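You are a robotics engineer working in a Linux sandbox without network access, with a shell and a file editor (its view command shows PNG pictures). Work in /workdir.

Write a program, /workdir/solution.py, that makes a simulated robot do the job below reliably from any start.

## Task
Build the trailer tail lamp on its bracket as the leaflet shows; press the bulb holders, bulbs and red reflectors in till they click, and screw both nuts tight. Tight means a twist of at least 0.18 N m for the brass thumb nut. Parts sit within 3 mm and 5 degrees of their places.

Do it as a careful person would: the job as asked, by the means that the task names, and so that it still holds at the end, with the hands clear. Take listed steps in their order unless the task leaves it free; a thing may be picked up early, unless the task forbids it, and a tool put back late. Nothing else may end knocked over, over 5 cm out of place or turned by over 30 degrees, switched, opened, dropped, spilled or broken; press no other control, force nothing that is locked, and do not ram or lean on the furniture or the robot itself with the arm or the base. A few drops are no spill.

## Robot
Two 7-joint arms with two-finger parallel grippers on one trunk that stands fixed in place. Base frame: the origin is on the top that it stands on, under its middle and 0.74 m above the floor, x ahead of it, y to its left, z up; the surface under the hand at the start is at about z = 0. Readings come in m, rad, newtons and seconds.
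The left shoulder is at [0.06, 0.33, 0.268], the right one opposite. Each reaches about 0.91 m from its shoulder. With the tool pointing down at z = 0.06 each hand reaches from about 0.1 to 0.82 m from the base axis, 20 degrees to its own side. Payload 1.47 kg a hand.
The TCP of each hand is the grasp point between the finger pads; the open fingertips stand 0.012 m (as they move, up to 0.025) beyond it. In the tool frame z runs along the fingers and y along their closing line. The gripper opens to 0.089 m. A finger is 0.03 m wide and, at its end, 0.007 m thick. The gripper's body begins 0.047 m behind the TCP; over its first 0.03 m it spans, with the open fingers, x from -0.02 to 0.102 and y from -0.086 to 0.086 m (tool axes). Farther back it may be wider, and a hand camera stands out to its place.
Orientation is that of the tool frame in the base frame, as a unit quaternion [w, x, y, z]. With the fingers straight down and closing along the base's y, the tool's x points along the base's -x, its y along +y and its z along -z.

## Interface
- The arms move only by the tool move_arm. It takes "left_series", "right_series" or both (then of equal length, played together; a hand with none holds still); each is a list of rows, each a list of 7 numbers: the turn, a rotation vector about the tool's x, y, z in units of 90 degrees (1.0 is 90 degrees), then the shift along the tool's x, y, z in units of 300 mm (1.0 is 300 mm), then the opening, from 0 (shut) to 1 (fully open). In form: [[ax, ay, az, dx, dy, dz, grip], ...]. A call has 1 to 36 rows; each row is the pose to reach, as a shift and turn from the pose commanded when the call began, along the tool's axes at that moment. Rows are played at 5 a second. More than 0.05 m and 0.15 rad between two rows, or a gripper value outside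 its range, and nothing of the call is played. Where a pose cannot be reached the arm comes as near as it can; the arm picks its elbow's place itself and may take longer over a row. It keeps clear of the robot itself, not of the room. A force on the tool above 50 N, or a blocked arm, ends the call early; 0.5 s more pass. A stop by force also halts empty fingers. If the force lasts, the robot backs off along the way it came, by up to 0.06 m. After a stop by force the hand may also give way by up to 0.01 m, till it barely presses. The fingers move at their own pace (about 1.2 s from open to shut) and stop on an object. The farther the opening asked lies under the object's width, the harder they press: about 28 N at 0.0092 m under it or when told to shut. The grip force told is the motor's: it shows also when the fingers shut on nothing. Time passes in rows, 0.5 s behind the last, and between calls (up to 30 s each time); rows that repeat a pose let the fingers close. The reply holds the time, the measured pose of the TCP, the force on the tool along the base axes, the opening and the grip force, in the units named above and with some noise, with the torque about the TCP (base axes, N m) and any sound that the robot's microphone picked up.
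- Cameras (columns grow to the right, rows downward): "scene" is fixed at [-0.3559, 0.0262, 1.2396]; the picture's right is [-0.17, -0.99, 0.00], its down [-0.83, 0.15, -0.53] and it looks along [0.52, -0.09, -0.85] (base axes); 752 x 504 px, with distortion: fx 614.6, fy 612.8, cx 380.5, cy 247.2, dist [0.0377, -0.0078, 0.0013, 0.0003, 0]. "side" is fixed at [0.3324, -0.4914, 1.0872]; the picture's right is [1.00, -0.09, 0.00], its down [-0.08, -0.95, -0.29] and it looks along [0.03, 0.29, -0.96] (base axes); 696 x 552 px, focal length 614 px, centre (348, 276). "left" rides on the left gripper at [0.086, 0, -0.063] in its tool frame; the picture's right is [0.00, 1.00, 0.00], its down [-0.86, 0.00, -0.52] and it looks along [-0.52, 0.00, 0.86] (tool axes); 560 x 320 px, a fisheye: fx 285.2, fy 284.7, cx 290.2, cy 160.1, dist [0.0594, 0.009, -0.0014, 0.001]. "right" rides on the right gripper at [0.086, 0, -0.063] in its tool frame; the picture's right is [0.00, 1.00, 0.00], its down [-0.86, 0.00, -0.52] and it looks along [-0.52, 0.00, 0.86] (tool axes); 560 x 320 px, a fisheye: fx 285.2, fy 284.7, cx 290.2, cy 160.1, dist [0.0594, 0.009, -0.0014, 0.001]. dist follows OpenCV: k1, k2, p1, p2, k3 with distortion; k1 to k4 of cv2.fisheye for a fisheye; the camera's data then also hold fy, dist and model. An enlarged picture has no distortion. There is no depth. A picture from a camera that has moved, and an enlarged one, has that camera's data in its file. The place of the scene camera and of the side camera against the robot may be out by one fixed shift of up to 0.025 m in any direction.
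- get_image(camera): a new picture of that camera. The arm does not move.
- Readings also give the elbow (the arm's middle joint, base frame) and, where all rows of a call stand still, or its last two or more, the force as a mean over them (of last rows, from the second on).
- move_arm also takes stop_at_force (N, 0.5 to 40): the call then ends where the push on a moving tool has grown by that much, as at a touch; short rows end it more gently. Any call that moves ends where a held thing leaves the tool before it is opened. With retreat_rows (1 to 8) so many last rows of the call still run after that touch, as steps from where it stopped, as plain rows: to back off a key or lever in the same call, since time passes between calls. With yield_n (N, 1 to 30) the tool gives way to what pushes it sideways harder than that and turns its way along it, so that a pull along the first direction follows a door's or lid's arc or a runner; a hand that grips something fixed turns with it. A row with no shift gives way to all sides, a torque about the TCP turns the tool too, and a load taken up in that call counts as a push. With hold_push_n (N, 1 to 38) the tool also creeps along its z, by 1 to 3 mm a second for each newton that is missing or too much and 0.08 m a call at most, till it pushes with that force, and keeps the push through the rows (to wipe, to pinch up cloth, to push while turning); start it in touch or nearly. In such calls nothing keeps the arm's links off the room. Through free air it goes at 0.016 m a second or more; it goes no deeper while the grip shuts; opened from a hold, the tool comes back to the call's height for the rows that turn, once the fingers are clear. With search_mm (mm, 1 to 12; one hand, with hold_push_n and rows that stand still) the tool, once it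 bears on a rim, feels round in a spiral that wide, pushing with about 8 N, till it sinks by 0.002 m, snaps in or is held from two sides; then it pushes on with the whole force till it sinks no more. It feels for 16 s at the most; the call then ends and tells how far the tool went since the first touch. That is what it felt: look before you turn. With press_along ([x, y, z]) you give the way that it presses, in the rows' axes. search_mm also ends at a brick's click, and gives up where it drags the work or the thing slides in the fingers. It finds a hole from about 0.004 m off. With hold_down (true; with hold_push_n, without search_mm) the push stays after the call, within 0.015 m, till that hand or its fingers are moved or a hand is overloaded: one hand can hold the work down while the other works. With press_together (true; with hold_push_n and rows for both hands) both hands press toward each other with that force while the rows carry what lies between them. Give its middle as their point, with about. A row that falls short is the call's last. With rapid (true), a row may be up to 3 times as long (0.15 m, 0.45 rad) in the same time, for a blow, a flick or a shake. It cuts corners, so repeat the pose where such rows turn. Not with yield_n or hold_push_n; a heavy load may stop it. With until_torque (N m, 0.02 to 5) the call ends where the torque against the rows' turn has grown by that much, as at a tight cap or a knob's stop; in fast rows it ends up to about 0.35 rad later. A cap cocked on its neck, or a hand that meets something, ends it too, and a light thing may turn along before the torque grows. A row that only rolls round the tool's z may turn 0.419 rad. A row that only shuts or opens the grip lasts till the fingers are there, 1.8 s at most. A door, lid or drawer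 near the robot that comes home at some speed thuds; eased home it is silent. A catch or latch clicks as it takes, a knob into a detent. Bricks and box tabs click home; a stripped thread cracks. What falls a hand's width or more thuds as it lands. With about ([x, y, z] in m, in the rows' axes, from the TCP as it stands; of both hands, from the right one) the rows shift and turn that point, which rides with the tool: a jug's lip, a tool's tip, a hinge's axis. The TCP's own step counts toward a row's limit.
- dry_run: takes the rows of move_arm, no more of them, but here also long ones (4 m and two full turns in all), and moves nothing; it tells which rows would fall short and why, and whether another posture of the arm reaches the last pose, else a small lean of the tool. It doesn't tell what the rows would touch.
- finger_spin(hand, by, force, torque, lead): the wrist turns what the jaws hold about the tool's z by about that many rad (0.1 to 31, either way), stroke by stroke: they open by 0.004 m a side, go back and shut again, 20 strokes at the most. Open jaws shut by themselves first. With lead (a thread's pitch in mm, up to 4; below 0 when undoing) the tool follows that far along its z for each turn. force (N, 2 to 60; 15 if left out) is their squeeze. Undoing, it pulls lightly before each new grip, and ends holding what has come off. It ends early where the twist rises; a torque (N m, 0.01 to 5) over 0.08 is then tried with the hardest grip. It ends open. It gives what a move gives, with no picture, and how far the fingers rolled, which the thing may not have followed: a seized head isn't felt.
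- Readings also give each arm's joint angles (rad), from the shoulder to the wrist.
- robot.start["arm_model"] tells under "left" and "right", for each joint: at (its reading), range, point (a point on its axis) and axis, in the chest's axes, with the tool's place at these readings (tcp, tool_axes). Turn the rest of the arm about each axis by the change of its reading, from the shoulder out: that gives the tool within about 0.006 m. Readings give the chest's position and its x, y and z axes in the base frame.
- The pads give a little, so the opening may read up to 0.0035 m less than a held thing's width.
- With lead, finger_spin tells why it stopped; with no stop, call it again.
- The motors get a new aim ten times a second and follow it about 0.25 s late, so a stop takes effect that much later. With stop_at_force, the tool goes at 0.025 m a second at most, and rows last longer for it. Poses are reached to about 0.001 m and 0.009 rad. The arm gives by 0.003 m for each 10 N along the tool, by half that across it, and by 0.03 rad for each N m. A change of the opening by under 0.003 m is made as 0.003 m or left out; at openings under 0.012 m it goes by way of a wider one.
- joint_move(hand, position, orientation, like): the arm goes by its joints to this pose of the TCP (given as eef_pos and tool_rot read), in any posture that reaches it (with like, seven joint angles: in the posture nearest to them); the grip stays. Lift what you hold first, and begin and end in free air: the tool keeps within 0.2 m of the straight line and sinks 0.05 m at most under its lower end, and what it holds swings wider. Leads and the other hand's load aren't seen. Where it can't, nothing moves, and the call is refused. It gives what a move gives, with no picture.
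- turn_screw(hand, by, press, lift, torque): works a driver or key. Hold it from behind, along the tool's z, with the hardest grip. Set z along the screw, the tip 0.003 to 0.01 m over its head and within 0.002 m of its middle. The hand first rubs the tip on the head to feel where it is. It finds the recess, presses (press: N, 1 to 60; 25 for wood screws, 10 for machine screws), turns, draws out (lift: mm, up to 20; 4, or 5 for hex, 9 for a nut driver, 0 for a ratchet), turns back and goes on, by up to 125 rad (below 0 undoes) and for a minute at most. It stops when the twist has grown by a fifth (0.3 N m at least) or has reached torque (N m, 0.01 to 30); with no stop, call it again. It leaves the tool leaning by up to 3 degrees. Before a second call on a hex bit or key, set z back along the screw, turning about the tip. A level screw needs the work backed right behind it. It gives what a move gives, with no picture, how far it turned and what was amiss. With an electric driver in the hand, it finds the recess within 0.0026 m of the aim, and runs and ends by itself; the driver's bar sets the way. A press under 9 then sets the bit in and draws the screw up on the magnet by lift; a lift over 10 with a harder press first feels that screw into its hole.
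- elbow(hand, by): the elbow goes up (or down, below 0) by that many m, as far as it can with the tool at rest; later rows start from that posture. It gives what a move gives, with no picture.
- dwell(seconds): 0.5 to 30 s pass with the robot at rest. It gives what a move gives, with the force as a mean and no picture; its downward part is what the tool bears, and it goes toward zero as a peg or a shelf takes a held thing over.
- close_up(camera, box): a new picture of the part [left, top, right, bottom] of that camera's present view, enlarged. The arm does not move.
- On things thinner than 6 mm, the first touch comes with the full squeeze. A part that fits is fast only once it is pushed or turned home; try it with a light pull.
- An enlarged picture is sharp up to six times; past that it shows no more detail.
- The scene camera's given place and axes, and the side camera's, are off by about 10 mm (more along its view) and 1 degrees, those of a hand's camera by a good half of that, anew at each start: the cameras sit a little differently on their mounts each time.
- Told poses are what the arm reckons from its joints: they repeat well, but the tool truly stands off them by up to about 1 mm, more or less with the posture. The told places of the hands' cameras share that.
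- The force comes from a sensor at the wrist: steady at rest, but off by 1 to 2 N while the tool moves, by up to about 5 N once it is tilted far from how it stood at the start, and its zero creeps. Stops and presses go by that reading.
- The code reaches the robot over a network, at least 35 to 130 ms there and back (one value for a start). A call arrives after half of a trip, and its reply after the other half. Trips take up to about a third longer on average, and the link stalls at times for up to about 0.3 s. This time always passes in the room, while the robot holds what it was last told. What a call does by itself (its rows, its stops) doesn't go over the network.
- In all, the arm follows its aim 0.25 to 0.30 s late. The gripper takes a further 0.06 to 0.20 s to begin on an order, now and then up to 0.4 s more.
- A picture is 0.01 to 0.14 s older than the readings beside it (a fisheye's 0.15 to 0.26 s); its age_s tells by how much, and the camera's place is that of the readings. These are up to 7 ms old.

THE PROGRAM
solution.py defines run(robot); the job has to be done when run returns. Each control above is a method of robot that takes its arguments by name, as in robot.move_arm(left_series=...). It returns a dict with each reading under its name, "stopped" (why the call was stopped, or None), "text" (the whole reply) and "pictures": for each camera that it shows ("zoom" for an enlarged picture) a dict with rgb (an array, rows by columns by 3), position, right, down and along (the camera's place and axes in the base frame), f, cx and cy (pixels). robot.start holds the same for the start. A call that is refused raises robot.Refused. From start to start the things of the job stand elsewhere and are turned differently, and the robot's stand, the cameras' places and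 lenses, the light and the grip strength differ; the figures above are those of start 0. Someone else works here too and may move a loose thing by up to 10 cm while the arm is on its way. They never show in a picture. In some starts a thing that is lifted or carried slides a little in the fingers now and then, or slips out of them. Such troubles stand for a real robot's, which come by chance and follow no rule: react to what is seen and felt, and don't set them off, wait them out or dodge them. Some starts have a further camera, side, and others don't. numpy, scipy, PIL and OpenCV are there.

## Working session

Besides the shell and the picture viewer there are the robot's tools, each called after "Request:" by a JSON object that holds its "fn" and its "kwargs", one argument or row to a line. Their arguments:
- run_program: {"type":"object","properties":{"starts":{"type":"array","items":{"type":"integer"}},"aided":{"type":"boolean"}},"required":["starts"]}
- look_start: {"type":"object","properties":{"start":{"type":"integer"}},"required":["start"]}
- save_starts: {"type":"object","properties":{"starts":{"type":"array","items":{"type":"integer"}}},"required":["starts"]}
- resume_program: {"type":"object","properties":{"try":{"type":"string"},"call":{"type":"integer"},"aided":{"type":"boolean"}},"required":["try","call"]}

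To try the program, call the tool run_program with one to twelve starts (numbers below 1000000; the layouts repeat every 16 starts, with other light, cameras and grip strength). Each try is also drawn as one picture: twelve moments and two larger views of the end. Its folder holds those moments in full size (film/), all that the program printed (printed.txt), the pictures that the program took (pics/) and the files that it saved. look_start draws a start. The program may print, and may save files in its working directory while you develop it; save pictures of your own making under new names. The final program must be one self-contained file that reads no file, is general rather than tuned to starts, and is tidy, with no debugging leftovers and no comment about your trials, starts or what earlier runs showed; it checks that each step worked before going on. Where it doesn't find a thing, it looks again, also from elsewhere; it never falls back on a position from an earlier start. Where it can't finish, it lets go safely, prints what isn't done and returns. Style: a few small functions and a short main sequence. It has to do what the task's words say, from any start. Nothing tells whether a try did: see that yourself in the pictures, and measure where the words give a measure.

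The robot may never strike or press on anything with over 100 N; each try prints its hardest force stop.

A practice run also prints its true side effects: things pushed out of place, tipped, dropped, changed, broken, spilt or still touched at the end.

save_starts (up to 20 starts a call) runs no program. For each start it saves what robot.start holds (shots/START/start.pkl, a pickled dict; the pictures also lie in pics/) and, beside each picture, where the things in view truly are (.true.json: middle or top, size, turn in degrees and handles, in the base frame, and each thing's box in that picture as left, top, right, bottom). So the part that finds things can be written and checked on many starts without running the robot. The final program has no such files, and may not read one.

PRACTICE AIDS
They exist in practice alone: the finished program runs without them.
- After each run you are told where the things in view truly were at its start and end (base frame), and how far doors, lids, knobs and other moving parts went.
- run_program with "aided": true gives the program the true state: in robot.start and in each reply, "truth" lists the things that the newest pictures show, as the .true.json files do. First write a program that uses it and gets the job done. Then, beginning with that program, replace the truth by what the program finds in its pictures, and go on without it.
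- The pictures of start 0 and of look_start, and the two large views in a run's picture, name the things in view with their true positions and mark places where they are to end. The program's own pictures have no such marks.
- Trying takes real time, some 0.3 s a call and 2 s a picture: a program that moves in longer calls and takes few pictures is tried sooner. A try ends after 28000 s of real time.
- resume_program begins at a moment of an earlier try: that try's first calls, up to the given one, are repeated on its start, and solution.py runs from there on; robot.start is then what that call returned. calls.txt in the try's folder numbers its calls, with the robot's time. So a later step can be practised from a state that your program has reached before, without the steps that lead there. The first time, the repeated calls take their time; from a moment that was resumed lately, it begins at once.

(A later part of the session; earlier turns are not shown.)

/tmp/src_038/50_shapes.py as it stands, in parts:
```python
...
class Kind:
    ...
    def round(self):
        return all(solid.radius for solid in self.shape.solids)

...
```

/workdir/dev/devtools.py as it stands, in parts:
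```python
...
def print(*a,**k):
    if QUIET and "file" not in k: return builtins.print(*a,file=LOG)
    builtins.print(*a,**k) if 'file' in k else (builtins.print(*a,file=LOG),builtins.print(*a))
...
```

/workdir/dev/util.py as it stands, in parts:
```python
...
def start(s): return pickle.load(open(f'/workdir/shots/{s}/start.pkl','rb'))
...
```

```bash
cd /workdir; ls runs/040_start144 runs/040_start144/film runs/040_start144/pics; tail -12 runs/040_start144/calls.txt; grep -v -E "(joint_move|dwell|close_up|move_arm|get_image|finger_spin)$" runs/040_start144/calls.txt runs/041_start150/calls.txt| head
python3 - <<'EOF'
import numpy as np
for a,b in (('039_start144','040_start144'),('038_start150','041_start150')):
    A=[l.split() for l in open(f'runs/{a}/calls.txt')]; B=[l.split() for l in open(f'runs/{b}/calls.txt')]
    n=min(len(A),len(B))-6
    ta=np.array([float(l[1]) for l in A[:n]]); tb=np.array([float(l[1]) for l in B[:n]])
    d=np.diff(tb)-np.diff(ta)
    print(a,n,ta[-1],tb[-1])
    print([(k+2,A[k+1][3],round(np.diff(ta)[k],1),round(np.diff(tb)[k],1)) for k in np.nonzero(abs(d)>0.55)[0]][:60])
EOF
```

```text
runs/040_start144:
calls.txt
film
film.png
pics
printed.txt
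solution.py

runs/040_start144/film:
00_0s.png
01_42s.png
02_79s.png
03_177s.png
04_249s.png
05_353s.png
06_484s.png
07_681s.png
08_884s.png
09_1104s.png
10_1320s.png
11_1458s.png

runs/040_start144/pics:
761_right.json
761_right.png
762_scene.json
762_scene.png
693 1380.5 s move_arm
694 1381.9 s move_arm
695 1383.4 s move_arm
696 1384.3 s joint_move
697 1385.1 s move_arm
698 1386.3 s move_arm
699 1437.1 s finger_spin
700 1455.8 s finger_spin
701 1457.1 s move_arm
702 1458.3 s move_arm
703 1458.4 s get_image
704 1458.4 s get_image
039_start144 698 1403.4 1386.3
[(np.int64(108), 'joint_move', np.float64(1.7), np.float64(2.5)), (np.int64(111), 'joint_move', np.float64(2.0), np.float64(1.3)), (np.int64(161), 'move_arm', np.float64(1.2), np.float64(2.0)), (np.int64(170), 'joint_move', np.float64(3.0), np.float64(2.2)), (np.int64(174), 'move_arm', np.float64(1.8), np.float64(1.1)), (np.int64(184), 'joint_move', np.float64(1.6), np.float64(2.2)), (np.int64(187), 'move_arm', np.float64(2.2), np.float64(1.5)), (np.int64(209), 'joint_move', np.float64(2.1), np.float64(1.3)), (np.int64(233), 'joint_move', np.float64(3.0), np.float64(2.2)), (np.int64(236), 'move_arm', np.float64(1.9), np.float64(1.1)), (np.int64(245), 'move_arm', np.float64(2.0), np.float64(1.3)), (np.int64(255), 'joint_move', np.float64(2.4), np.float64(1.6)), (np.int64(258), 'move_arm', np.float64(1.8), np.float64(1.0)), (np.int64(262), 'joint_move', np.float64(1.8), np.float64(2.7)), (np.int64(263), 'joint_move', np.float64(1.1), np.float64(1.8)), (np.int64(287), 'joint_move', np.float64(2.5), np.float64(3.3)), (np.int64(290), 'joint_move', np.float64(1.5), np.float64(2.2)), (np.int64(344), 'move_arm', np.float64(1.8), np.float64(1.0)), (np.int64(359), 'joint_move', np.float64(3.0), np.float64(2.4)), (np.int64(448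), 'joint_move', np.float64(2.1), np.float64(1.5)), (np.int64(451), 'move_arm', np.float64(2.1), np.float64(1.3)), (np.int64(475), 'joint_move', np.float64(2.2), np.float64(2.9)), (np.int64(477), 'joint_move', np.float64(3.0), np.float64(2.3)), (np.int64(478), 'joint_move', np.float64(2.9), np.float64(2.1)), (np.int64(485), 'joint_move', np.float64(2.4), np.float64(1.6)), (np.int64(489), 'move_arm', np.float64(1.7), np.float64(0.9)), (np.int64(500), 'joint_move', np.float64(1.9), np.float64(2.7)), (np.int64(514), 'move_arm', np.float64(1.4), np.float64(2.1)), (np.int64(547), 'joint_move', np.float64(2.0), np.float64(2.7)), (np.int64(552), 'move_arm', np.float64(1.4), np.float64(2.2)), (np.int64(573), 'move_arm', np.float64(2.1), np.float64(1.4)), (np.int64(598), 'move_arm', np.float64(6.3), np.float64(3.6)), (np.int64(625), 'move_arm', np.float64(1.9), np.float64(1.2)), (np.int64(652), 'finger_spin', np.float64(58.9), np.float64(51.3))]
038_start150 816 1819.4 1672.5
[(np.int64(104), 'move_arm', np.float64(6.7), np.float64(5.3)), (np.int64(163), 'joint_move', np.float64(1.7), np.float64(2.6)), (np.int64(164), 'joint_move', np.float64(3.0), np.float64(2.3)), (np.int64(173), 'joint_move', np.float64(2.3), np.float64(1.7)), (np.int64(231), 'move_arm', np.float64(2.8), np.float64(3.4)), (np.int64(232), 'move_arm', np.float64(3.2), np.float64(1.4)), (np.int64(260), 'move_arm', np.float64(1.9), np.float64(3.1)), (np.int64(268), 'joint_move', np.float64(2.4), np.float64(3.1)), (np.int64(269), 'joint_move', np.float64(1.9), np.float64(2.7)), (np.int64(272), 'joint_move', np.float64(2.5), np.float64(1.7)), (np.int64(293), 'move_arm', np.float64(2.8), np.float64(1.6)), (np.int64(309), 'joint_move', np.float64(1.2), np.float64(2.0)), (np.int64(312), 'joint_move', np.float64(2.0), np.float64(1.2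)), (np.int64(319), 'move_arm', np.float64(2.9), np.float64(1.2)), (np.int64(330), 'move_arm', np.float64(1.1), np.float64(1.9)), (np.int64(344), 'move_arm', np.float64(5.4), np.float64(4.4)), (np.int64(346), 'joint_move', np.float64(2.5), np.float64(1.7)), (np.int64(348), 'joint_move', np.float64(1.6), np.float64(2.4)), (np.int64(357), 'move_arm', np.float64(1.6), np.float64(0.8)), (np.int64(360), 'joint_move', np.float64(1.8), np.float64(2.5)), (np.int64(363), 'move_arm', np.float64(1.3), np.float64(2.1)), (np.int64(365), 'move_arm', np.float64(3.5), np.float64(2.6)), (np.int64(383), 'move_arm', np.float64(29.8), np.float64(29.0)), (np.int64(384), 'joint_move', np.float64(3.0), np.float64(2.2)), (np.int64(385), 'joint_move', np.float64(2.5), np.float64(1.7)), (np.int64(444), 'move_arm', np.float64(12.6), np.float64(11.8)), (np.int64(468), 'joint_move', np.float64(3.9), np.float64(3.2)), (np.int64(469), 'joint_move', np.float64(1.8), np.float64(2.6)), (np.int64(480), 'joint_move', np.float64(2.5), np.float64(1.8)), (np.int64(490), 'move_arm', np.float64(2.5), np.float64(1.5)), (np.int64(521), 'move_arm', np.float64(2.2), np.float64(1.6)), (np.int64(523), 'joint_move', np.float64(2.7), np.float64(3.5)), (np.int64(543), 'move_arm', np.float64(1.6), np.float64(2.2)), (np.int64(560), 'joint_move', np.float64(2.8), np.float64(1.4)), (np.int64(583), 'move_arm', np.float64(0.9), np.float64(1.6)), (np.int64(584), 'move_arm', np.float64(1.6), np.float64(0.8)), (np.int64(601), 'move_arm', np.float64(3.7), np.float64(1.3)), (np.int64(626), 'joint_move', np.float64(2.8), np.float64(2.1)), (np.int64(627), 'joint_move', np.float64(2.4), np.float64(1.6)), (np.int64(637), 'move_arm', np.float64(7.0), np.float64(3.2)), (np.int64(652), 'joint_move', np.float64(1.4), np.float64(2.2)), (np.int64(665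), 'joint_move', np.float64(3.0), np.float64(3.8)), (np.int64(707), 'move_arm', np.float64(2.0), np.float64(1.1)), (np.int64(717), 'move_arm', np.float64(0.8), np.float64(1.6)), (np.int64(718), 'move_arm', np.float64(2.0), np.float64(1.2)), (np.int64(719), 'finger_spin', np.float64(50.8), np.float64(21.1)), (np.int64(720), 'move_arm', np.float64(1.0), np.float64(1.6)), (np.int64(726), 'finger_spin', np.float64(51.4), np.float64(65.9)), (np.int64(727), 'move_arm', np.float64(1.0), np.float64(1.6)), (np.int64(735), 'finger_spin', np.float64(51.5), np.float64(40.5)), (np.int64(739), 'joint_move', np.float64(1.3), np.float64(3.1)), (np.int64(744), 'finger_spin', np.float64(13.7), np.float64(35.6)), (np.int64(745), 'move_arm', np.float64(1.0), np.float64(1.6)), (np.int64(750), 'joint_move', np.float64(1.8), np.float64(2.4)), (np.int64(751), 'joint_move', np.float64(1.7), np.float64(2.5)), (np.int64(760), 'joint_move', np.float64(3.0), np.float64(1.9)), (np.int64(773), 'move_arm', np.float64(4.2), np.float64(10.5)), (np.int64(785), 'finger_spin', np.float64(63.1), np.float64(35.0)), (np.int64(794), 'finger_spin', np.float64(62.7), np.float64(23.6)), (np.int64(795), 'move_arm', np.float64(1.0), np.float64(2.0))]
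```

View /workdir/runs/040_start144/film.png

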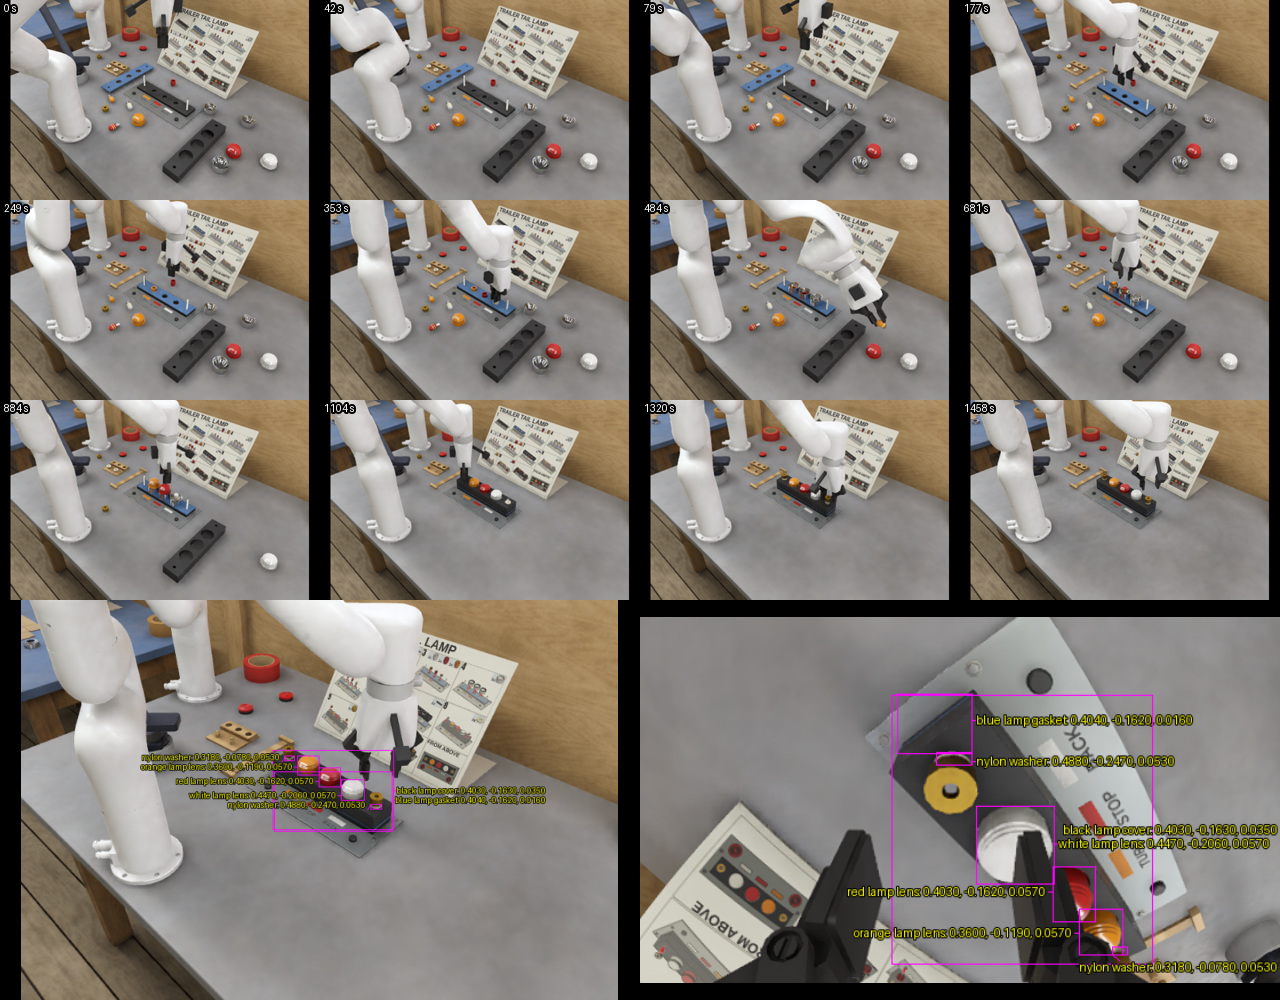

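```bash
cd /workdir; paste <(sed -n 566,635p runs/039_start144/calls.txt | awk '{printf "%s %s %.1f\n",$1,$4,$2-p; p=$2}') <(sed -n 566,635p runs/040_start144/calls.txt | awk '{printf "%.1f\n",$2-p; p=$2}') | column -c 160; sed -n 1558,1638p solution.py
```

```text
        raise Trouble(f"the fingers did not close on the {part}")
    arm.load, arm.in_hand = part, plan.hold.inverse().shifted((tool.p - arm.pose.p) @ tool.R * [1, 0, 1])
    part.lose()
    arm.move(raised(tool, 0.06), 0.015)
    return True


def check_load(arm, doubt=0):
    """Take a picture of what the hand holds and see how far it has slid down; with doubt, also sideways."""
    kind, tool = arm.load.kind, arm.pose
    held, across, found = tool @ arm.in_hand, tool.R[:, 1], []
    view, axes = View(arm, held @ kind.shape.middle, 0.7), np.array([np.cross(across, UP), across, UP]).T
    aside, down, lean = ((0.0001, 0.003, 0.002), (0.002, 0.0002, 0.002), (0.002, 0.002, 0.03))[doubt]
    spread = [aside, 0.002, down, 0.002, lean if kind.round else 0.03, 0.003]
    for drop in (0.0, 0.004, 0.008):
        pose = fit([view], kind.shape, held.shifted(-UP * drop), spread, np.array([3, 2, 1.5, 1, 0.6, 0.4]) * MM, axes=axes)
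        clear = match_edges(view, kind.shape, pose, 0.0005, ())[2]
        found.append((clear.sum() / max(len(clear), 1) - 10 * np.linalg.norm(pose.p - held.p), pose))
    score, pose = max(found, key=lambda f: f[0])
    if score > HUNCH:
        arm.in_hand = tool.inverse() @ pose.shifted(UP * min(0.0, held.p[2] - pose.p[2]))
    return view


def lamp_in(view, blocks):
    """The bracket's pose as the arm that took the view has to reckon it, just here."""
    cell = view.arm.cell
    spread, reaches = [0.001, 0.001, 0.0005, 0.002, 0.002, 0.003], np.array([2, 1.5, 1, 0.6, 0.5]) * MM
    return fit([view], BRACKET.shape, cell.lamp, spread, reaches, cell.blocks([first(cell, BRACKET)]) + blocks)


def let_go(arm):
    part, arm.load = arm.load, None
    part.pose = squared(part.kind, arm.pose @ arm.in_hand)
    arm.set_fingers(arm.plan.width + 0.009)
    arm.move(arm.hover or raised(arm.aim, HOVER), 0.015)


def set_down(arm, target):
    """Lower the load onto the bench in the target pose, and let go."""
    part = arm.load
    check_load(arm)
    arm.move((target @ arm.in_hand.inverse()).shifted(UP * 0.02))
    if not arm.feel(-UP * 0.03, 2.5, 0.0015):
        raise Trouble(f"the {part} did not meet the bench")
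    let_go(arm)
    part.pose = target


def lower_in(arm, step, tool, attempt):
    """Lower the load toward a tool pose, giving way or feeling round for the way in where it catches. True once it is in."""
    brink = tool.shifted(UP * (step.entry + 0.001) + 0.001 * (1 + attempt) * outward(tool.p))
    with suppress(OutOfReach):
        arm.home_in(raised(brink, 0.007))
        if not arm.feel(brink.p - raised(brink, 0.007).p):
            arm.feel(-UP * (step.entry + 0.005))
        for way_in in [{"yield_n": 1}] * step.kind.round + [{"search_mm": 3 + attempt}]:
            if arm.pose.p[2] - tool.p[2] > step.play:
                arm.push(7, 3, **way_in)
                arm.push(1.5, 1.5, yield_n=1)
        if arm.pose.p[2] - tool.p[2] < step.play:
            return True
        arm.move(brink, 0.012)
    return False


def insert(arm, step, target):
    """Look at the load and at its seat, put it in and let go."""
    cell, part = arm.cell, arm.load
    for attempt in range(3):
        view = check_load(arm, attempt)
        lamp = lamp_in(view, part.kind.shape.blocks(arm.pose @ arm.in_hand))
        seat = Pose(step.seat(lamp).p, turn(UP * (lamp.yaw - cell.lamp.yaw)) @ target.R)
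        if lower_in(arm, step, seat @ arm.in_hand.inverse(), attempt):
            let_go(arm)
            part.pose = seat
            return
        arm.move(arm.hover, 0.015)
    raise Trouble(f"the {part} does not go into its seat")

bash: column: command not found
```

```bash
cd /workdir; grep -n "^class Arm" solution.py; awk '/^class Arm/{f=1} f{print; n++} n>215{exit}' solution.py
```

```text
338:class Arm:
class Arm:
    """One arm. Once it has a rest posture, it waits there whenever the other arm works."""

    def __init__(self, cell, name):
        self.cell, self.name, start = cell, name, cell.robot.start
        self.chain = Chain(start["arm_model"][name], np.array(start["chest position"]))
        self.camera_error, self.asked, self.aim = Pose(np.zeros(3)), FULL_OPEN, self.pose
        self.plan = self.load = self.in_hand = self.hover = self.rest = None
        self.resting, self.shunned = False, np.full((1, 7), 9.0)

    def read(self, what):
        return np.array(self.cell.reading[f"{self.name}_{what}"])

    @property
    def other(self):
        return self.cell.arms[self.name == "left"]

    @property
    def pose(self):
        return Pose(self.read("eef_pos"), Rotation.from_quat(np.roll(self.read("tool_rot"), -1)).as_matrix())

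    @property
    def opening(self):
        return float(np.clip(self.read("gripper_width"), 0.0, FULL_OPEN))

    @property
    def joints(self):
        return self.read("joint angles")

    @property
    def force(self):
        return self.read("mean force" if f"{self.name}_mean force" in self.cell.reading else "contact_force")

    def carried(self):
        """The balls of the hand and of what it holds, in the tool frame."""
        hand = hand_balls(self.opening)
        return hand if self.load is None else np.r_[hand, self.load.kind.shape.balls(self.in_hand)]

    def clearance(self, q, carried, but=()):
        """For each posture, the room that is left to the things around, to the robot itself and to the table."""
        balls = self.chain.balls(q, carried)
        waiting = self.other.joints if self.other.rest is None else self.other.rest
        other = self.other.chain.balls(waiting[None], hand_balls(FULL_OPEN))[0]
        big, own = balls[0, :, 3] > 0.02, balls[0, :, 3] > 0.003
        guards = np.r_[FOOT_GUARDS, [[*self.other.chain.shoulder, 0.141]]]
        robot = [gap(balls[:, 2:], self.cell.own), ball_gap(balls[:, 5:][:, own[5:]], guards),
                 ball_gap(balls[:, big], other[other[:, 3] > 0.02]) - 0.051, ball_gap(balls[:, 10:][:, big[10:]], balls[:, :4]) - 0.005]
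        things = gap(balls, [*self.cell.blocks(but), *self.cell.keep_out.values()])
        return np.c_[things, np.min(robot, 0), (balls[..., 2] - balls[..., 3]).min(1)]

    def postures(self, poses, swivels=(0.0, 0.5, -0.5, 1.0, -1.0)):
        """The postures that reach the poses, and the number of the pose that each belongs to."""
        numbers, rough = zip(*[(k, q) for k, pose in enumerate(poses) for q in self.chain.guesses(pose, swivels)])
        q, true = self.chain.solve([poses[k] for k in numbers], rough, keep_swivel=True)
        true &= q[:, 3] < MOST_FOLDED
        return q[true], np.array(numbers)[true]

    def awkwardness(self, q):
        """A cost for postures that are twisted, folded, stretched, near a stop or like one that could not be reached."""
        to_stop = np.minimum(q - self.chain.low, self.chain.high - q).min(1)
        like_shunned = np.clip(1 - np.linalg.norm((q[:, None] - self.shunned) * JOINT_WEIGHTS, axis=2) / 0.8, 0, 1).sum(1)
        folded = np.maximum(0, q[:, 3] - 2.8) * np.maximum(0, q[:, 5] - 0.6)
        return (0.3 * np.abs(q[:, 2]) + 0.05 * q[:, 4] ** 2 + 15 * folded + np.maximum(0, 0.9 - q[:, 3])
                + 2 * np.maximum(0, 0.3 - to_stop) + 4 * like_shunned)

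    def distance(self, q):
        return np.linalg.norm((q - self.joints) * JOINT_WEIGHTS, axis=1)

    def waypoints(self, ends):
        """Clear postures to pass through: round two ends, between them (also low down), drawn in and over the table."""
        random, foot = self.cell.random, self.chain.shoulder * [1, 1, 0]
        shifts = np.r_[np.outer([0.04, 0.08, 0.15, 0.25], UP), random.uniform([-0.1, -0.15, -0.03], [0.25, 0.15, 0.15], (40, 3))]
        near = [(pose.shifted(shift), q) for pose, q in zip(self.chain.poses(ends), ends) for shift in shifts]
        low = np.linspace(*ends, 160) + random.normal(0, 0.25, (160, 7))
        near += [(pose.shifted(UP * (random.uniform(0.12, 0.24) - pose.p[2])), q) for pose, q in zip(self.chain.poses(low), low)]
        spots = [downward(foot + level(a) * r + UP * (0.11 + 0.4 * z ** 2), a + roll)
                 for a, r, z, roll in random.uniform([-2.9, 0.22, 0.0, -2.6], [2.9, 0.6, 1.0, 2.6], (90, 4))]
        between = ends[0] + np.outer(np.clip(random.uniform(-0.5, 1.5, 200), 0, 1), ends[1] - ends[0])
        between += np.outer(np.clip(random.uniform(-1, 1, 200), 0, 1), [0, 1, 0, 1, 0, 1, 0]) * (FOLDED - between)
        q = np.r_[self.chain.solve(*zip(*near))[0], self.postures(spots, (0.0,))[0], between + random.normal(0, 0.25, between.shape)]
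        q = q[((q > self.chain.low + 0.05) & (q < self.chain.high - 0.05)).all(1)]
        return q[(self.clearance(q, self.carried()) > ON_THE_WAY + 0.005).all(1)]

    def route(self, goal):
        """Postures that lead to the goal with nothing in between, or None. A load is kept low."""
        carried, nodes = self.carried(), np.array([self.joints, goal])
        ends = self.clearance(nodes, carried)

        @lru_cache(None)
        def free(a, b):
            steps = np.linspace(nodes[a], nodes[b], 3 + int(np.abs(nodes[a] - nodes[b]) @ JOINT_WEIGHTS / 0.06))
            need = np.min([ON_THE_WAY] + [np.minimum(0.8 * ends[k], ends[k]) - 0.002 for k in (a, b) if k < 2], 0)
            heights = [pose.p[2] for pose in self.chain.poses(steps)]
            return (not self.load or max(heights) < max(heights[0], heights[-1], 0.14) + 0.04) and (self.clearance(steps, carried) > need).all()

        if free(0, 1):
            return [goal]
        nodes = np.r_[nodes, self.waypoints(nodes)]
        height = np.array([max(0.0, pose.p[2] - 0.1) for pose in self.chain.poses(nodes)]) * (8.0 if self.load else 0.0)
        apart = np.linalg.norm((nodes[:, None] - nodes) * JOINT_WEIGHTS, axis=2)
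        near = np.argsort(np.argsort(apart)) < np.where(np.arange(len(nodes)) < 2, 40, 16)[:, None]
        cost = (near | near.T) * (apart + 0.1) * (1 + height[:, None] + height)
        while True:
            before, way = dijkstra(cost, indices=0, return_predecessors=True)[1], [1]
            while way[0] > 0:
                way.insert(0, before[way[0]])
            if way[0] < 0:
                return None
            blocked = [(a, b) for a, b in zip(way, way[1:]) if not free(a, b)]
            for a, b in blocked:
                cost[a, b] = cost[b, a] = 0.0
            if not blocked:
                legs = [0]
                while legs[-1] != 1:
                    legs.append(next(b for b in way[::-1] if free(legs[-1], b)))
                return list(nodes[legs[1:]])

    def jump(self, posture):
        """Go by the joints to a posture, if the tool runs nearly straight on the way and the robot agrees."""
        poses = self.chain.poses(np.linspace(self.joints, posture, 9))
        path, goal = np.array([pose.p for pose in poses]), poses[-1]
        if np.abs(path - np.linspace(path[0], path[-1], 9)).max() > 0.12 or path[:, 2].min() < path[[0, -1], 2].min() - 0.035:
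            return False
        try:
            reply = self.cell.call("joint_move", hand=self.name, position=goal.p.tolist(), like=posture.tolist(),
                                   orientation=np.roll(Rotation.from_matrix(goal.R).as_quat(), 1).tolist())
        except self.cell.robot.Refused:
            return False
        if self.heed(reply, goal)["stopped"]:
            raise Trouble(f"the {self.name} arm was stopped on its way")
        return True

    def swing(self, goal):
        """Go straight by the joints to a posture, in shorter legs where need be; False where the arm went astray."""
        start, done, share = self.joints, 0.0, 1.0
        self.resting, self.hover = False, None
        while done < 1:
            posture = start + (goal - start) * (done + share)
            if not self.jump(posture):
                if share * np.abs(goal - start).max() > 0.25:
                    share /= 2
                    continue
                self.move(self.chain.poses(posture[None])[0])
            if self.distance(posture[None])[0] > 0.7:
                if np.linalg.norm(self.chain.poses(goal[None])[0].p - self.pose.p) < 0.03 and np.abs(goal - posture)[6] < 0.8:
                    self.move(self.chain.poses(goal[None])[0])
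                return False
            done += share
        return True

    def stands_for(self, posture):
        """Whether the arm is clear of everything and holds the tool just as that posture would."""
        miss = self.chain.poses(posture[None])[0].inverse() @ self.pose
        close = np.linalg.norm(np.r_[miss.p, 0.1 * turn_vector(miss.R)]) < 0.005
        return close and self.clearance(self.joints[None], self.carried())[0, 0] > ON_THE_WAY[0]

    def travel(self, goal, tries=3):
        """Go to a posture round whatever is in the way; False where there is no way."""
        if self.other.rest is not None and not self.other.resting:
            self.other.park()
        for _ in range(tries):
            way = self.route(goal)
            with suppress(OutOfReach):
                if way and (all(self.swing(node) for node in way) or self.stands_for(goal)):
                    self.hover = self.aim
                    return True
        self.shun(goal)
        return False

    def shun(self, posture):
        self.shunned = np.r_[self.shunned, [posture]]

    def park(self):
        if not self.travel(self.rest, tries=5):
            raise Trouble(f"the {self.name} arm finds no way out of the other's way")
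        self.resting = True

    def choose_rest(self):
        """Settle on a raised posture to wait in, turned away from the other arm as far as there is room."""
        outward = np.sign(self.chain.shoulder[1]) * self.chain.sense
        q = np.array([[outward * a, -0.5, 0.0, 1.3, 0.0, 1.7, 0.0] for a in np.arange(-0.5, 0.6, 0.1)])
        free = np.logical_and.accumulate(self.clearance(q, self.carried())[:, 0] > 0.04)
        self.rest = q[max(free.sum() - 1, 0)]
        self.park()

    def heed(self, reply, goal):
        """Keep track of where the arm was sent, and notice when its load is gone or it falls short."""
        short = "out of reach" in reply["text"]
        self.aim = self.pose if reply["stopped"] or short or goal is None else goal
        if self.load and (self.opening < self.load.kind.grip.width / 2 or "left the tool" in (reply["stopped"] or "")):
            part, self.load = self.load, None
            part.last_seen = self.pose @ self.in_hand.p
            raise Trouble(f"the {part} slipped out of the fingers")
        if short and goal and np.linalg.norm(goal.p - self.pose.p) > 0.003:
            self.shun(self.joints)
            raise OutOfReach(f"the {self.name} arm cannot get there")
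        return reply

    def rows(self, goal, step):
        shift, spin = (goal.p - self.aim.p) @ self.aim.R, turn_vector(self.aim.R.T @ goal.R)
        count = int(min(32, max(np.linalg.norm(shift) / step, np.linalg.norm(spin) / 0.12))) + 1
        return [[*(spin * k / (np.pi / 2)), *(shift * k / 0.3), self.asked / FULL_OPEN] for k in np.arange(1, count + 1) / count]

    def move(self, goal, step=0.03, linger=0, **options):
        """Go straight to a pose, in rows of about the given length."""
        rows = self.rows(goal, step)
        reply = self.cell.call("move_arm", **{self.name + "_series": np.array(rows + rows[-1:] * linger).tolist()}, **options)
        return self.heed(reply, None if "hold_push_n" in options else goal)

    def correct(self, goal):
        """Take out what the arm misses a pose by."""
        for share in (0.9, 0.6):
            miss = np.r_[goal.p - self.pose.p, turn_vector(goal.R @ self.pose.R.T)]
            if np.linalg.norm(miss * [1, 1, 0.5, 0.05, 0.05, 0.1]) > 0.0005:
                self.move(self.aim.nudged(share * miss))
```

```bash
cd /workdir; paste <(sed -n 565,635p runs/039_start144/calls.txt | awk '{printf "%s %s %.1f\n",$1,$4,$2-p; p=$2}') <(sed -n 565,635p runs/040_start144/calls.txt | awk '{printf "%.1f\n",$2-p; p=$2}') | tail -n +2 | paste - - - ; awk '/def correct\(self/{f=1} f{print; n++} n>60{exit}' solution.py | tail -55
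```

```text
566 move_arm 0.8	0.8	567 move_arm 0.7	0.8	568 move_arm 1.6	1.5
569 move_arm 1.6	1.6	570 joint_move 1.9	1.5	571 dwell 1.1	1.1
572 close_up 0.0	0.0	573 move_arm 2.1	1.4	574 move_arm 0.7	0.8
575 move_arm 0.8	0.8	576 move_arm 1.4	1.4	577 move_arm 2.8	2.8
578 move_arm 1.4	1.3	579 move_arm 1.3	1.4	580 dwell 1.1	1.1
581 close_up 0.0	0.0	582 move_arm 2.6	2.6	583 joint_move 3.3	3.3
584 dwell 1.1	1.0	585 close_up 0.0	0.1	586 move_arm 1.0	1.0
587 move_arm 2.8	2.8	588 move_arm 1.6	1.6	589 move_arm 1.6	1.6
590 joint_move 1.8	1.8	591 dwell 1.1	1.1	592 close_up 0.0	0.0
593 move_arm 1.3	1.3	594 move_arm 1.4	1.3	595 move_arm 1.4	1.5
596 move_arm 3.8	3.8	597 move_arm 2.2	2.2	598 move_arm 6.3	3.6
599 move_arm 2.2	2.2	600 move_arm 1.5	1.4	601 move_arm 1.3	1.4
602 dwell 1.1	1.0	603 close_up 0.1	0.1	604 move_arm 10.8	10.9
605 joint_move 2.4	2.4	606 joint_move 2.4	2.3	607 dwell 1.0	1.1
608 close_up 0.2	0.1	609 move_arm 1.0	1.1	610 move_arm 2.8	2.7
611 move_arm 1.6	1.6	612 move_arm 1.6	1.8	613 joint_move 2.0	1.5
614 joint_move 1.2	1.1	615 joint_move 1.1	1.1	616 joint_move 1.2	1.2
617 joint_move 1.1	1.1	618 joint_move 1.1	1.1	619 joint_move 1.3	1.2
620 joint_move 1.2	1.2	621 dwell 1.1	1.1	622 close_up 0.0	0.0
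623 move_arm 1.5	1.5	624 move_arm 1.4	1.4	625 move_arm 1.9	1.2
626 move_arm 1.2	1.3	627 move_arm 1.4	1.5	628 dwell 1.1	1.0
629 close_up 0.0	0.0	630 move_arm 1.6	1.6	631 joint_move 0.9	0.9
632 move_arm 0.7	0.8	633 move_arm 1.2	1.2	634 finger_spin 42.3	42.3
635 move_arm 1.0	0.9		

    def home_in(self, goal):
        self.move(goal, 0.012)
        self.correct(goal)

    def feel(self, by, force=3.5, step=0.002):
        """Move slowly by a shift; True where the tool touched something on the way."""
        return bool(self.move(self.aim.shifted(by), step, stop_at_force=force)["stopped"])

    def push(self, force, seconds, **options):
        """Press straight down with a force, for a while."""
        return self.move(self.aim, linger=int(5 * seconds), hold_push_n=force, press_along=(-UP @ self.aim.R).tolist(), **options)

    def set_fingers(self, opening):
        self.asked = float(np.clip(opening, 0.0, FULL_OPEN))
        return self.move(self.aim, linger=1)


# ---------------------------------------------------------------- taking pictures

COLOURS = {  # ranges of hue, of saturation, of brightness against the table's and against that nearby
    "red": ((-20, 14), (0.38, 2)), "orange": ((18, 41), (0.5, 2)), "brass": ((39, 74), (0.17, 2)), "blue": ((195, 235), (0.22, 2)),
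    "wood": ((22, 46), (0.22, 0.66)), "plain": (None, (-1, 0.35)), "dark": (None, (-1, 0.35), (-1, 0.82)),
    "pale": (None, (-1, 0.25), (0.88, 9)), "white": (None, (-1, 0.28), (0.9, 9), (1.06, 9))}
TONES = ((-60, 300, 6), (0, 1, 0.12), (0, 2.5, 0.15), (0, 2.5, 0.1))  # the scales of these four, and how softly a range ends
CAMERA = Pose(np.array([0.086, 0.0, -0.063]), turn([0.0, -0.543, 0.0]) @ turn([0.0, 0.0, np.pi / 2]))


class View:
    """An enlarged picture from a hand's camera, round a point and some angle to each side of it."""

    def __init__(self, arm, point, angle):
        cell, lens = arm.cell, arm.cell.robot.start["pictures"][arm.name]
        x, y, z = (arm.pose @ CAMERA).inverse() @ point
        off = np.arctan2(np.hypot(x, y), z)
        middle = [lens["cx"], lens["cy"]] + lens["f"] * off * (1 + lens["dist"][0] * off ** 2) * unit(np.array([x, y]))
        size, half = np.array(lens["rgb"].shape[1::-1]), lens["f"] * angle * np.array([1.0, 0.6])
        middle = np.clip(middle, half, size - half)
        cell.call("dwell", seconds=0.5)
        picture = cell.call("close_up", camera=arm.name, box=np.r_[middle - half, middle + half].astype(int).tolist())["pictures"]["zoom"]
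        self.arm, self.point, self.rgb, self.f = arm, point, np.asarray(picture["rgb"], np.uint8), picture["f"]
        self.centre = np.array([picture["cx"], picture["cy"]]) - 0.5
        axes = np.array([picture["right"], picture["down"], picture["along"]]).T
        self.told, self.tool = Pose(np.array(picture["position"]), Rotation.from_matrix(axes).as_matrix()), arm.pose
        self.balls = np.concatenate([a.chain.balls(a.joints[None], hand_balls(a.opening)[a is arm:])[0] for a in cell.arms])
        self.develop()

    def develop(self):
        """Take out the colour cast, and scale the picture so that its grain has a slope of about one."""
        smooth = cv2.GaussianBlur(np.float32(self.rgb), (0, 0), 0.9)
        some = smooth[::4, ::4].reshape(-1, 3)
        grey = some[(np.ptp(some, axis=1) < 0.22 * some.max(1)) & (some.max(1) > 70)]
        smooth = smooth / np.median(grey if len(grey) > 100 else some + 1, 0)
        hue, saturation, brightness = cv2.split(cv2.cvtColor(smooth, cv2.COLOR_RGB2HSV))
        self.scale = self.f / np.linalg.norm(self.point - self.camera.p)
```

```bash
cd /workdir; cat > solution.py <<'EOF'
def run(robot):
    print(robot.start["text"][:900])
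EOF
```

```text
(no output)
```

Request:
{"fn": "resume_program", "kwargs": {
  "try": "039_start144",
  "call": 698
}}

```text
start 144: the program ran to its end; ended at 1386 s after 0 calls; force stops 0; side effects: none; picture: runs/042_start144/film.png
truly, at the start (base frame, m): blue lamp gasket middle [0.244, -0.003, 0.014], turned 45.0 degrees; black lamp cover middle [0.494, -0.444, 0.017], turned 46.0 degrees; chrome reflector cup middle [0.558, -0.513, 0.013], turned 77.0 degrees; orange lamp lens middle [0.296, -0.3, 0.019], turned -13.0 degrees; chrome reflector cup middle [0.709, -0.322, 0.013], turned 171.0 degrees; red lamp lens middle [0.617, -0.46, 0.019], turned 41.0 degrees; chrome reflector cup middle [0.58, -0.246, 0.013], turned 93.0 degrees; white lamp lens middle [0.718, -0.504, 0.019], turned -156.0 degrees; nylon washer middle [0.14, 0.082, 0.02], turned -41.0 degrees; nylon washer middle [0.178, 0.049, 0.02], turned -41.0 degrees; orange bulb holder middle [0.061, -0.223, 0.014], turned 153.0 degrees; orange lamp bulb middle [0.178, -0.163, 0.009], turned -148.0 degrees; red bulb holder middle [0.448, -0.063, 0.014], turned -76.0 degrees; red lamp bulb middle [0.207, -0.327, 0.009], turned -140.0 degrees; white bulb holder middle [-0.03, 0.078, 0.014], turned -9.0 degrees; white lamp bulb middle [0.255, -0.208, 0.01], turned 18.0 degrees
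truly, at the end (base frame, m): blue lamp gasket middle [0.404, -0.162, 0.016], turned -45.0 degrees; black lamp cover middle [0.403, -0.163, 0.035], turned 135.0 degrees; orange lamp lens middle [0.36, -0.119, 0.057], turned 2.0 degrees; red lamp lens middle [0.403, -0.162, 0.057], turned 82.0 degrees; white lamp lens middle [0.446, -0.206, 0.057], turned -126.0 degrees; nylon washer middle [0.488, -0.247, 0.053], turned -103.0 degrees; nylon washer middle [0.318, -0.078, 0.053], turned -70.0 degrees; brass thumb nut middle [0.488, -0.247, 0.066], turned -85.0 degrees; round red reflector middle [0.308, 0.293, 0.007], turned -161.0 degrees; brass thumb nut middle [0.318, -0.078, 0.064], turned 136.0 degrees; round red reflector middle [0.199, 0.223, 0.007], turned 37.0 degrees; lamp leaflet middle [0.594, 0.044, 0.133], turned -47.0 degrees; gasket rest middle [0.245, -0.005, 0.006], turned -45.0 degrees
clock: 1386.3
left_eef_pos: [0.3645, 0.2999, 0.6922]
left_tool_rot: [0.016, 0.948, -0.048, 0.315]
left_contact_force: [0.3, 0.4, 0.3]
left_wrist_torque: [-0.04, 0.03, -0.03]
left_gripper_width: 0.052
left_gripper_force: 0.0
left_joint angles: [0.098, -0.501, 0.0, 1.3, 0.002, 1.7, -0.003]
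left_elbow: [-0.0341, 0.3392, 0.55]
right_eef_pos: [0.4879, -0.2473, 0.0895]
right_tool_rot: [0.0, -0.383, 0.924, 0.002]
right_contact_force: [0.0, 0.7, 0.6]
right_wrist_torque: [-0.14, -0.02, -0.01]
right_gripper_width: 0.0357
right_gripper_force: 0.0
right_joint angles: [0.251, 0.11, -0.061, 2.351, 0.016, 0.682, 2.532]
right_elbow: [0.1419, -0.312, 0.554]
right joints allow a turn about the tool's z of: [0.524, -5.585]
chest position: [-0.0001, 0.0002, 0.268]
chest axes: [[1.0, 0.0, 0.0], [0.0, 1.0, 0.0], [0.0, 0.0, 1.0]]
stops so far: 1, the hardest at 157 N
```

```bash
cd /workdir; cp /tmp/solution_038.py solution.py; md5sum solution.py
```

```text
31517bb866a7c68a19b9923bbf657499  solution.py
```

```bash
cd /workdir; python3 - <<'EOF'
import numpy as np
A=[l.split() for l in open('runs/039_start144/calls.txt')]; B=[l.split() for l in open('runs/040_start144/calls.txt')]; C=[l.split() for l in open('runs/042_start144/calls.txt')]
print(len(C), C[-1], B[697])
n=698
ta=np.diff([0]+[float(l[1]) for l in A[:n]]); tb=np.diff([0]+[float(l[1]) for l in B[:n]])
d=tb-ta
print(np.unique(np.round(d,1),return_counts=True))
for k in np.nonzero(abs(d)>0.25)[0]:
    if A[k][3]=='move_arm':
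        print(k+1,A[k][1],f'{ta[k]:.1f}->{tb[k]:.1f}',' ctx:',' '.join(f"{A[j][3][0]}{ta[j]:.1f}" + ('*' if j==k else '') for j in range(k-5,min(n,k+5))))
EOF
```

```text
698 ['698', '1386.3', 's', 'move_arm'] ['698', '1386.3', 's', 'move_arm']
(array([-7.6, -2.7, -0.8, -0.7, -0.6, -0.5, -0.4, -0.3, -0.2, -0.1,  0. ,
        0.1,  0.2,  0.3,  0.4,  0.5,  0.6,  0.7,  0.8,  0.9]), array([  1,   1,  11,   7,   2,   3,   1,   3,  10, 108, 433,  82,  16,
         3,   1,   4,   1,   5,   5,   1]))
161 276.3 1.2->2.0  ctx: m1.4 d1.1 c0.0 m4.9 j0.9 m1.2* m2.3 m2.8 m2.7 m3.2
174 302.3 1.8->1.1  ctx: m5.1 j3.0 j1.5 d1.0 c0.1 m1.8* m0.8 m0.8 m2.6 m0.8
187 321.2 2.2->1.5  ctx: j2.9 j2.3 j1.6 d1.0 c0.1 m2.2* m0.8 m1.4 m1.8 m1.2
216 370.0 1.6->2.1  ctx: c0.0 m1.9 m0.8 m0.7 m2.8 m1.6* m1.4 j1.6 d1.1 c0.0
236 398.1 1.9->1.1  ctx: c0.0 m2.2 j3.0 d1.1 c0.0 m1.9* m2.5 m0.8 m0.8 m1.6
245 410.6 2.0->1.3  ctx: m1.6 m1.4 j2.3 d1.0 c0.1 m2.0* m0.8 m0.8 m1.4 m2.8
258 427.7 1.8->1.0  ctx: c0.0 m2.4 j2.4 d1.0 c0.1 m1.8* m2.8 m1.6 m1.6 j1.8
275 463.3 14.8->15.1  ctx: m2.7 m1.4 m1.4 d1.0 c0.1 m14.8* j3.2 j1.6 d1.1 c0.0
344 593.7 1.8->1.0  ctx: j2.4 j2.5 j2.5 d1.0 c0.1 m1.8* m0.8 m0.8 m2.6 m1.6
379 653.3 3.7->3.4  ctx: j3.7 j1.2 d1.0 c0.0 m1.1 m3.7* m1.4 m1.3 m2.6 j3.8
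397 681.3 3.7->3.4  ctx: j1.6 d1.2 c0.1 m1.2 m1.4 m3.7* m1.4 m1.4 d1.0 c0.1
410 710.2 2.9->3.2  ctx: m3.7 m2.8 m2.8 m2.8 m2.8 m2.9* m3.2 m1.4 d1.0 c0.0
451 775.3 2.1->1.3  ctx: m1.6 m1.6 j2.1 d1.1 c0.0 m2.1* m0.7 m0.8 m1.6 m2.6
483 839.4 2.1->1.6  ctx: j2.9 d1.0 c0.1 m1.0 m2.6 m2.1* m1.4 j2.4 d1.1 c0.0
489 847.1 1.7->0.9  ctx: m1.4 j2.4 d1.1 c0.0 m1.1 m1.7* m0.8 m1.4 m3.7 m1.4
505 873.0 1.6->2.1  ctx: j1.9 d1.0 c0.1 m1.0 m2.6 m1.6* m1.4 j1.6 d1.1 c0.0
513 884.7 1.2->1.6  ctx: d1.1 c0.0 m1.1 m1.4 m3.9 m1.2* m1.4 d1.1 c0.0 m2.9
514 886.1 1.4->2.1  ctx: c0.0 m1.1 m1.4 m3.9 m1.2 m1.4* d1.1 c0.0 m2.9 j2.6
535 914.5 1.1->1.4  ctx: d1.1 c0.0 m1.1 m1.4 m3.7 m1.1* m1.4 d1.1 c0.0 m1.9
545 928.0 1.6->2.1  ctx: j2.6 d1.1 c0.2 m1.1 m2.5 m1.6* m1.4 j2.0 j1.4 d1.0
552 936.3 1.4->2.2  ctx: j2.0 j1.4 d1.0 c0.1 m1.0 m1.4* m7.1 m1.2 m1.9 d1.1
573 972.4 2.1->1.4  ctx: m1.6 m1.6 j1.9 d1.1 c0.0 m2.1* m0.7 m0.8 m1.4 m2.8
598 1015.2 6.3->3.6  ctx: m1.3 m1.4 m1.4 m3.8 m2.2 m6.3* m2.2 m1.5 m1.3 d1.1
625 1061.3 1.9->1.2  ctx: j1.2 d1.1 c0.0 m1.5 m1.4 m1.9* m1.2 m1.4 d1.1 c0.0
693 1397.6 1.5->1.0  ctx: m0.8 m1.2 m0.8 m0.8 f50.9 m1.5* m1.4 m1.5 j0.9 m0.8
```

```bash
cd /workdir; cat > /tmp/probe_stop.py <<'EOF'
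def run(robot):
    print([l for l in robot.start["text"].splitlines() if "stop" in l or "clock" in l or "eef_pos" in l or "heard" in l])
EOF
cp /tmp/probe_stop.py solution.py
```

```text
(no output)
```

Request:
{"fn": "resume_program", "kwargs": {
  "try": "039_start144",
  "call": 415
}}

```text
start 144: the program ran to its end; ended at 717 s after 0 calls; force stops 1, the hardest at 157 N; side effects: none; picture: runs/043_start144/film.png
truly, at the start (base frame, m): blue lamp gasket middle [0.244, -0.003, 0.014], turned 45.0 degrees; black lamp cover middle [0.494, -0.444, 0.017], turned 46.0 degrees; chrome reflector cup middle [0.558, -0.513, 0.013], turned 77.0 degrees; orange lamp lens middle [0.296, -0.3, 0.019], turned -13.0 degrees; chrome reflector cup middle [0.709, -0.322, 0.013], turned 171.0 degrees; red lamp lens middle [0.617, -0.46, 0.019], turned 41.0 degrees; chrome reflector cup middle [0.58, -0.246, 0.013], turned 93.0 degrees; white lamp lens middle [0.718, -0.504, 0.019], turned -156.0 degrees; nylon washer middle [0.14, 0.082, 0.02], turned -41.0 degrees; nylon washer middle [0.178, 0.049, 0.02], turned -41.0 degrees; orange bulb holder middle [0.061, -0.223, 0.014], turned 153.0 degrees; orange lamp bulb middle [0.178, -0.163, 0.009], turned -148.0 degrees; red bulb holder middle [0.448, -0.063, 0.014], turned -76.0 degrees; red lamp bulb middle [0.207, -0.327, 0.009], turned -140.0 degrees; white bulb holder middle [-0.03, 0.078, 0.014], turned -9.0 degrees; white lamp bulb middle [0.255, -0.208, 0.01], turned 18.0 degrees
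truly, at the end (base frame, m): blue lamp gasket middle [0.404, -0.162, 0.016], turned -45.0 degrees; black lamp cover middle [0.494, -0.444, 0.017], turned 46.0 degrees; chrome reflector cup middle [0.447, -0.206, 0.031], turned 119.0 degrees; orange lamp lens middle [0.296, -0.3, 0.019], turned -13.0 degrees; chrome reflector cup middle [0.403, -0.163, 0.031], turned -150.0 degrees; red lamp lens middle [0.617, -0.46, 0.019], turned 41.0 degrees; chrome reflector cup middle [0.359, -0.118, 0.031], turned 123.0 degrees; white lamp lens middle [0.718, -0.504, 0.019], turned -156.0 degrees; nylon washer middle [0.14, 0.082, 0.02], turned -41.0 degrees; nylon washer middle [0.178, 0.049, 0.02], turned -41.0 degrees; orange bulb holder middle [0.359, -0.119, 0.018], turned 153.0 degrees; orange lamp bulb middle [0.359, -0.119, 0.042], turned 86.0 degrees; red bulb holder middle [0.403, -0.163, 0.018], turned -84.0 degrees; red lamp bulb middle [0.402, -0.163, 0.042], turned 57.0 degrees; white bulb holder middle [0.447, -0.206, 0.018], turned -100.0 degrees; white lamp bulb middle [0.255, -0.208, 0.01], turned 18.0 degrees
['clock: 716.8', 'left_eef_pos: [0.3642, 0.2989, 0.692]', 'right_eef_pos: [0.4079, -0.1607, 0.1365]', 'stops so far: 1, the hardest at 157 N']
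```

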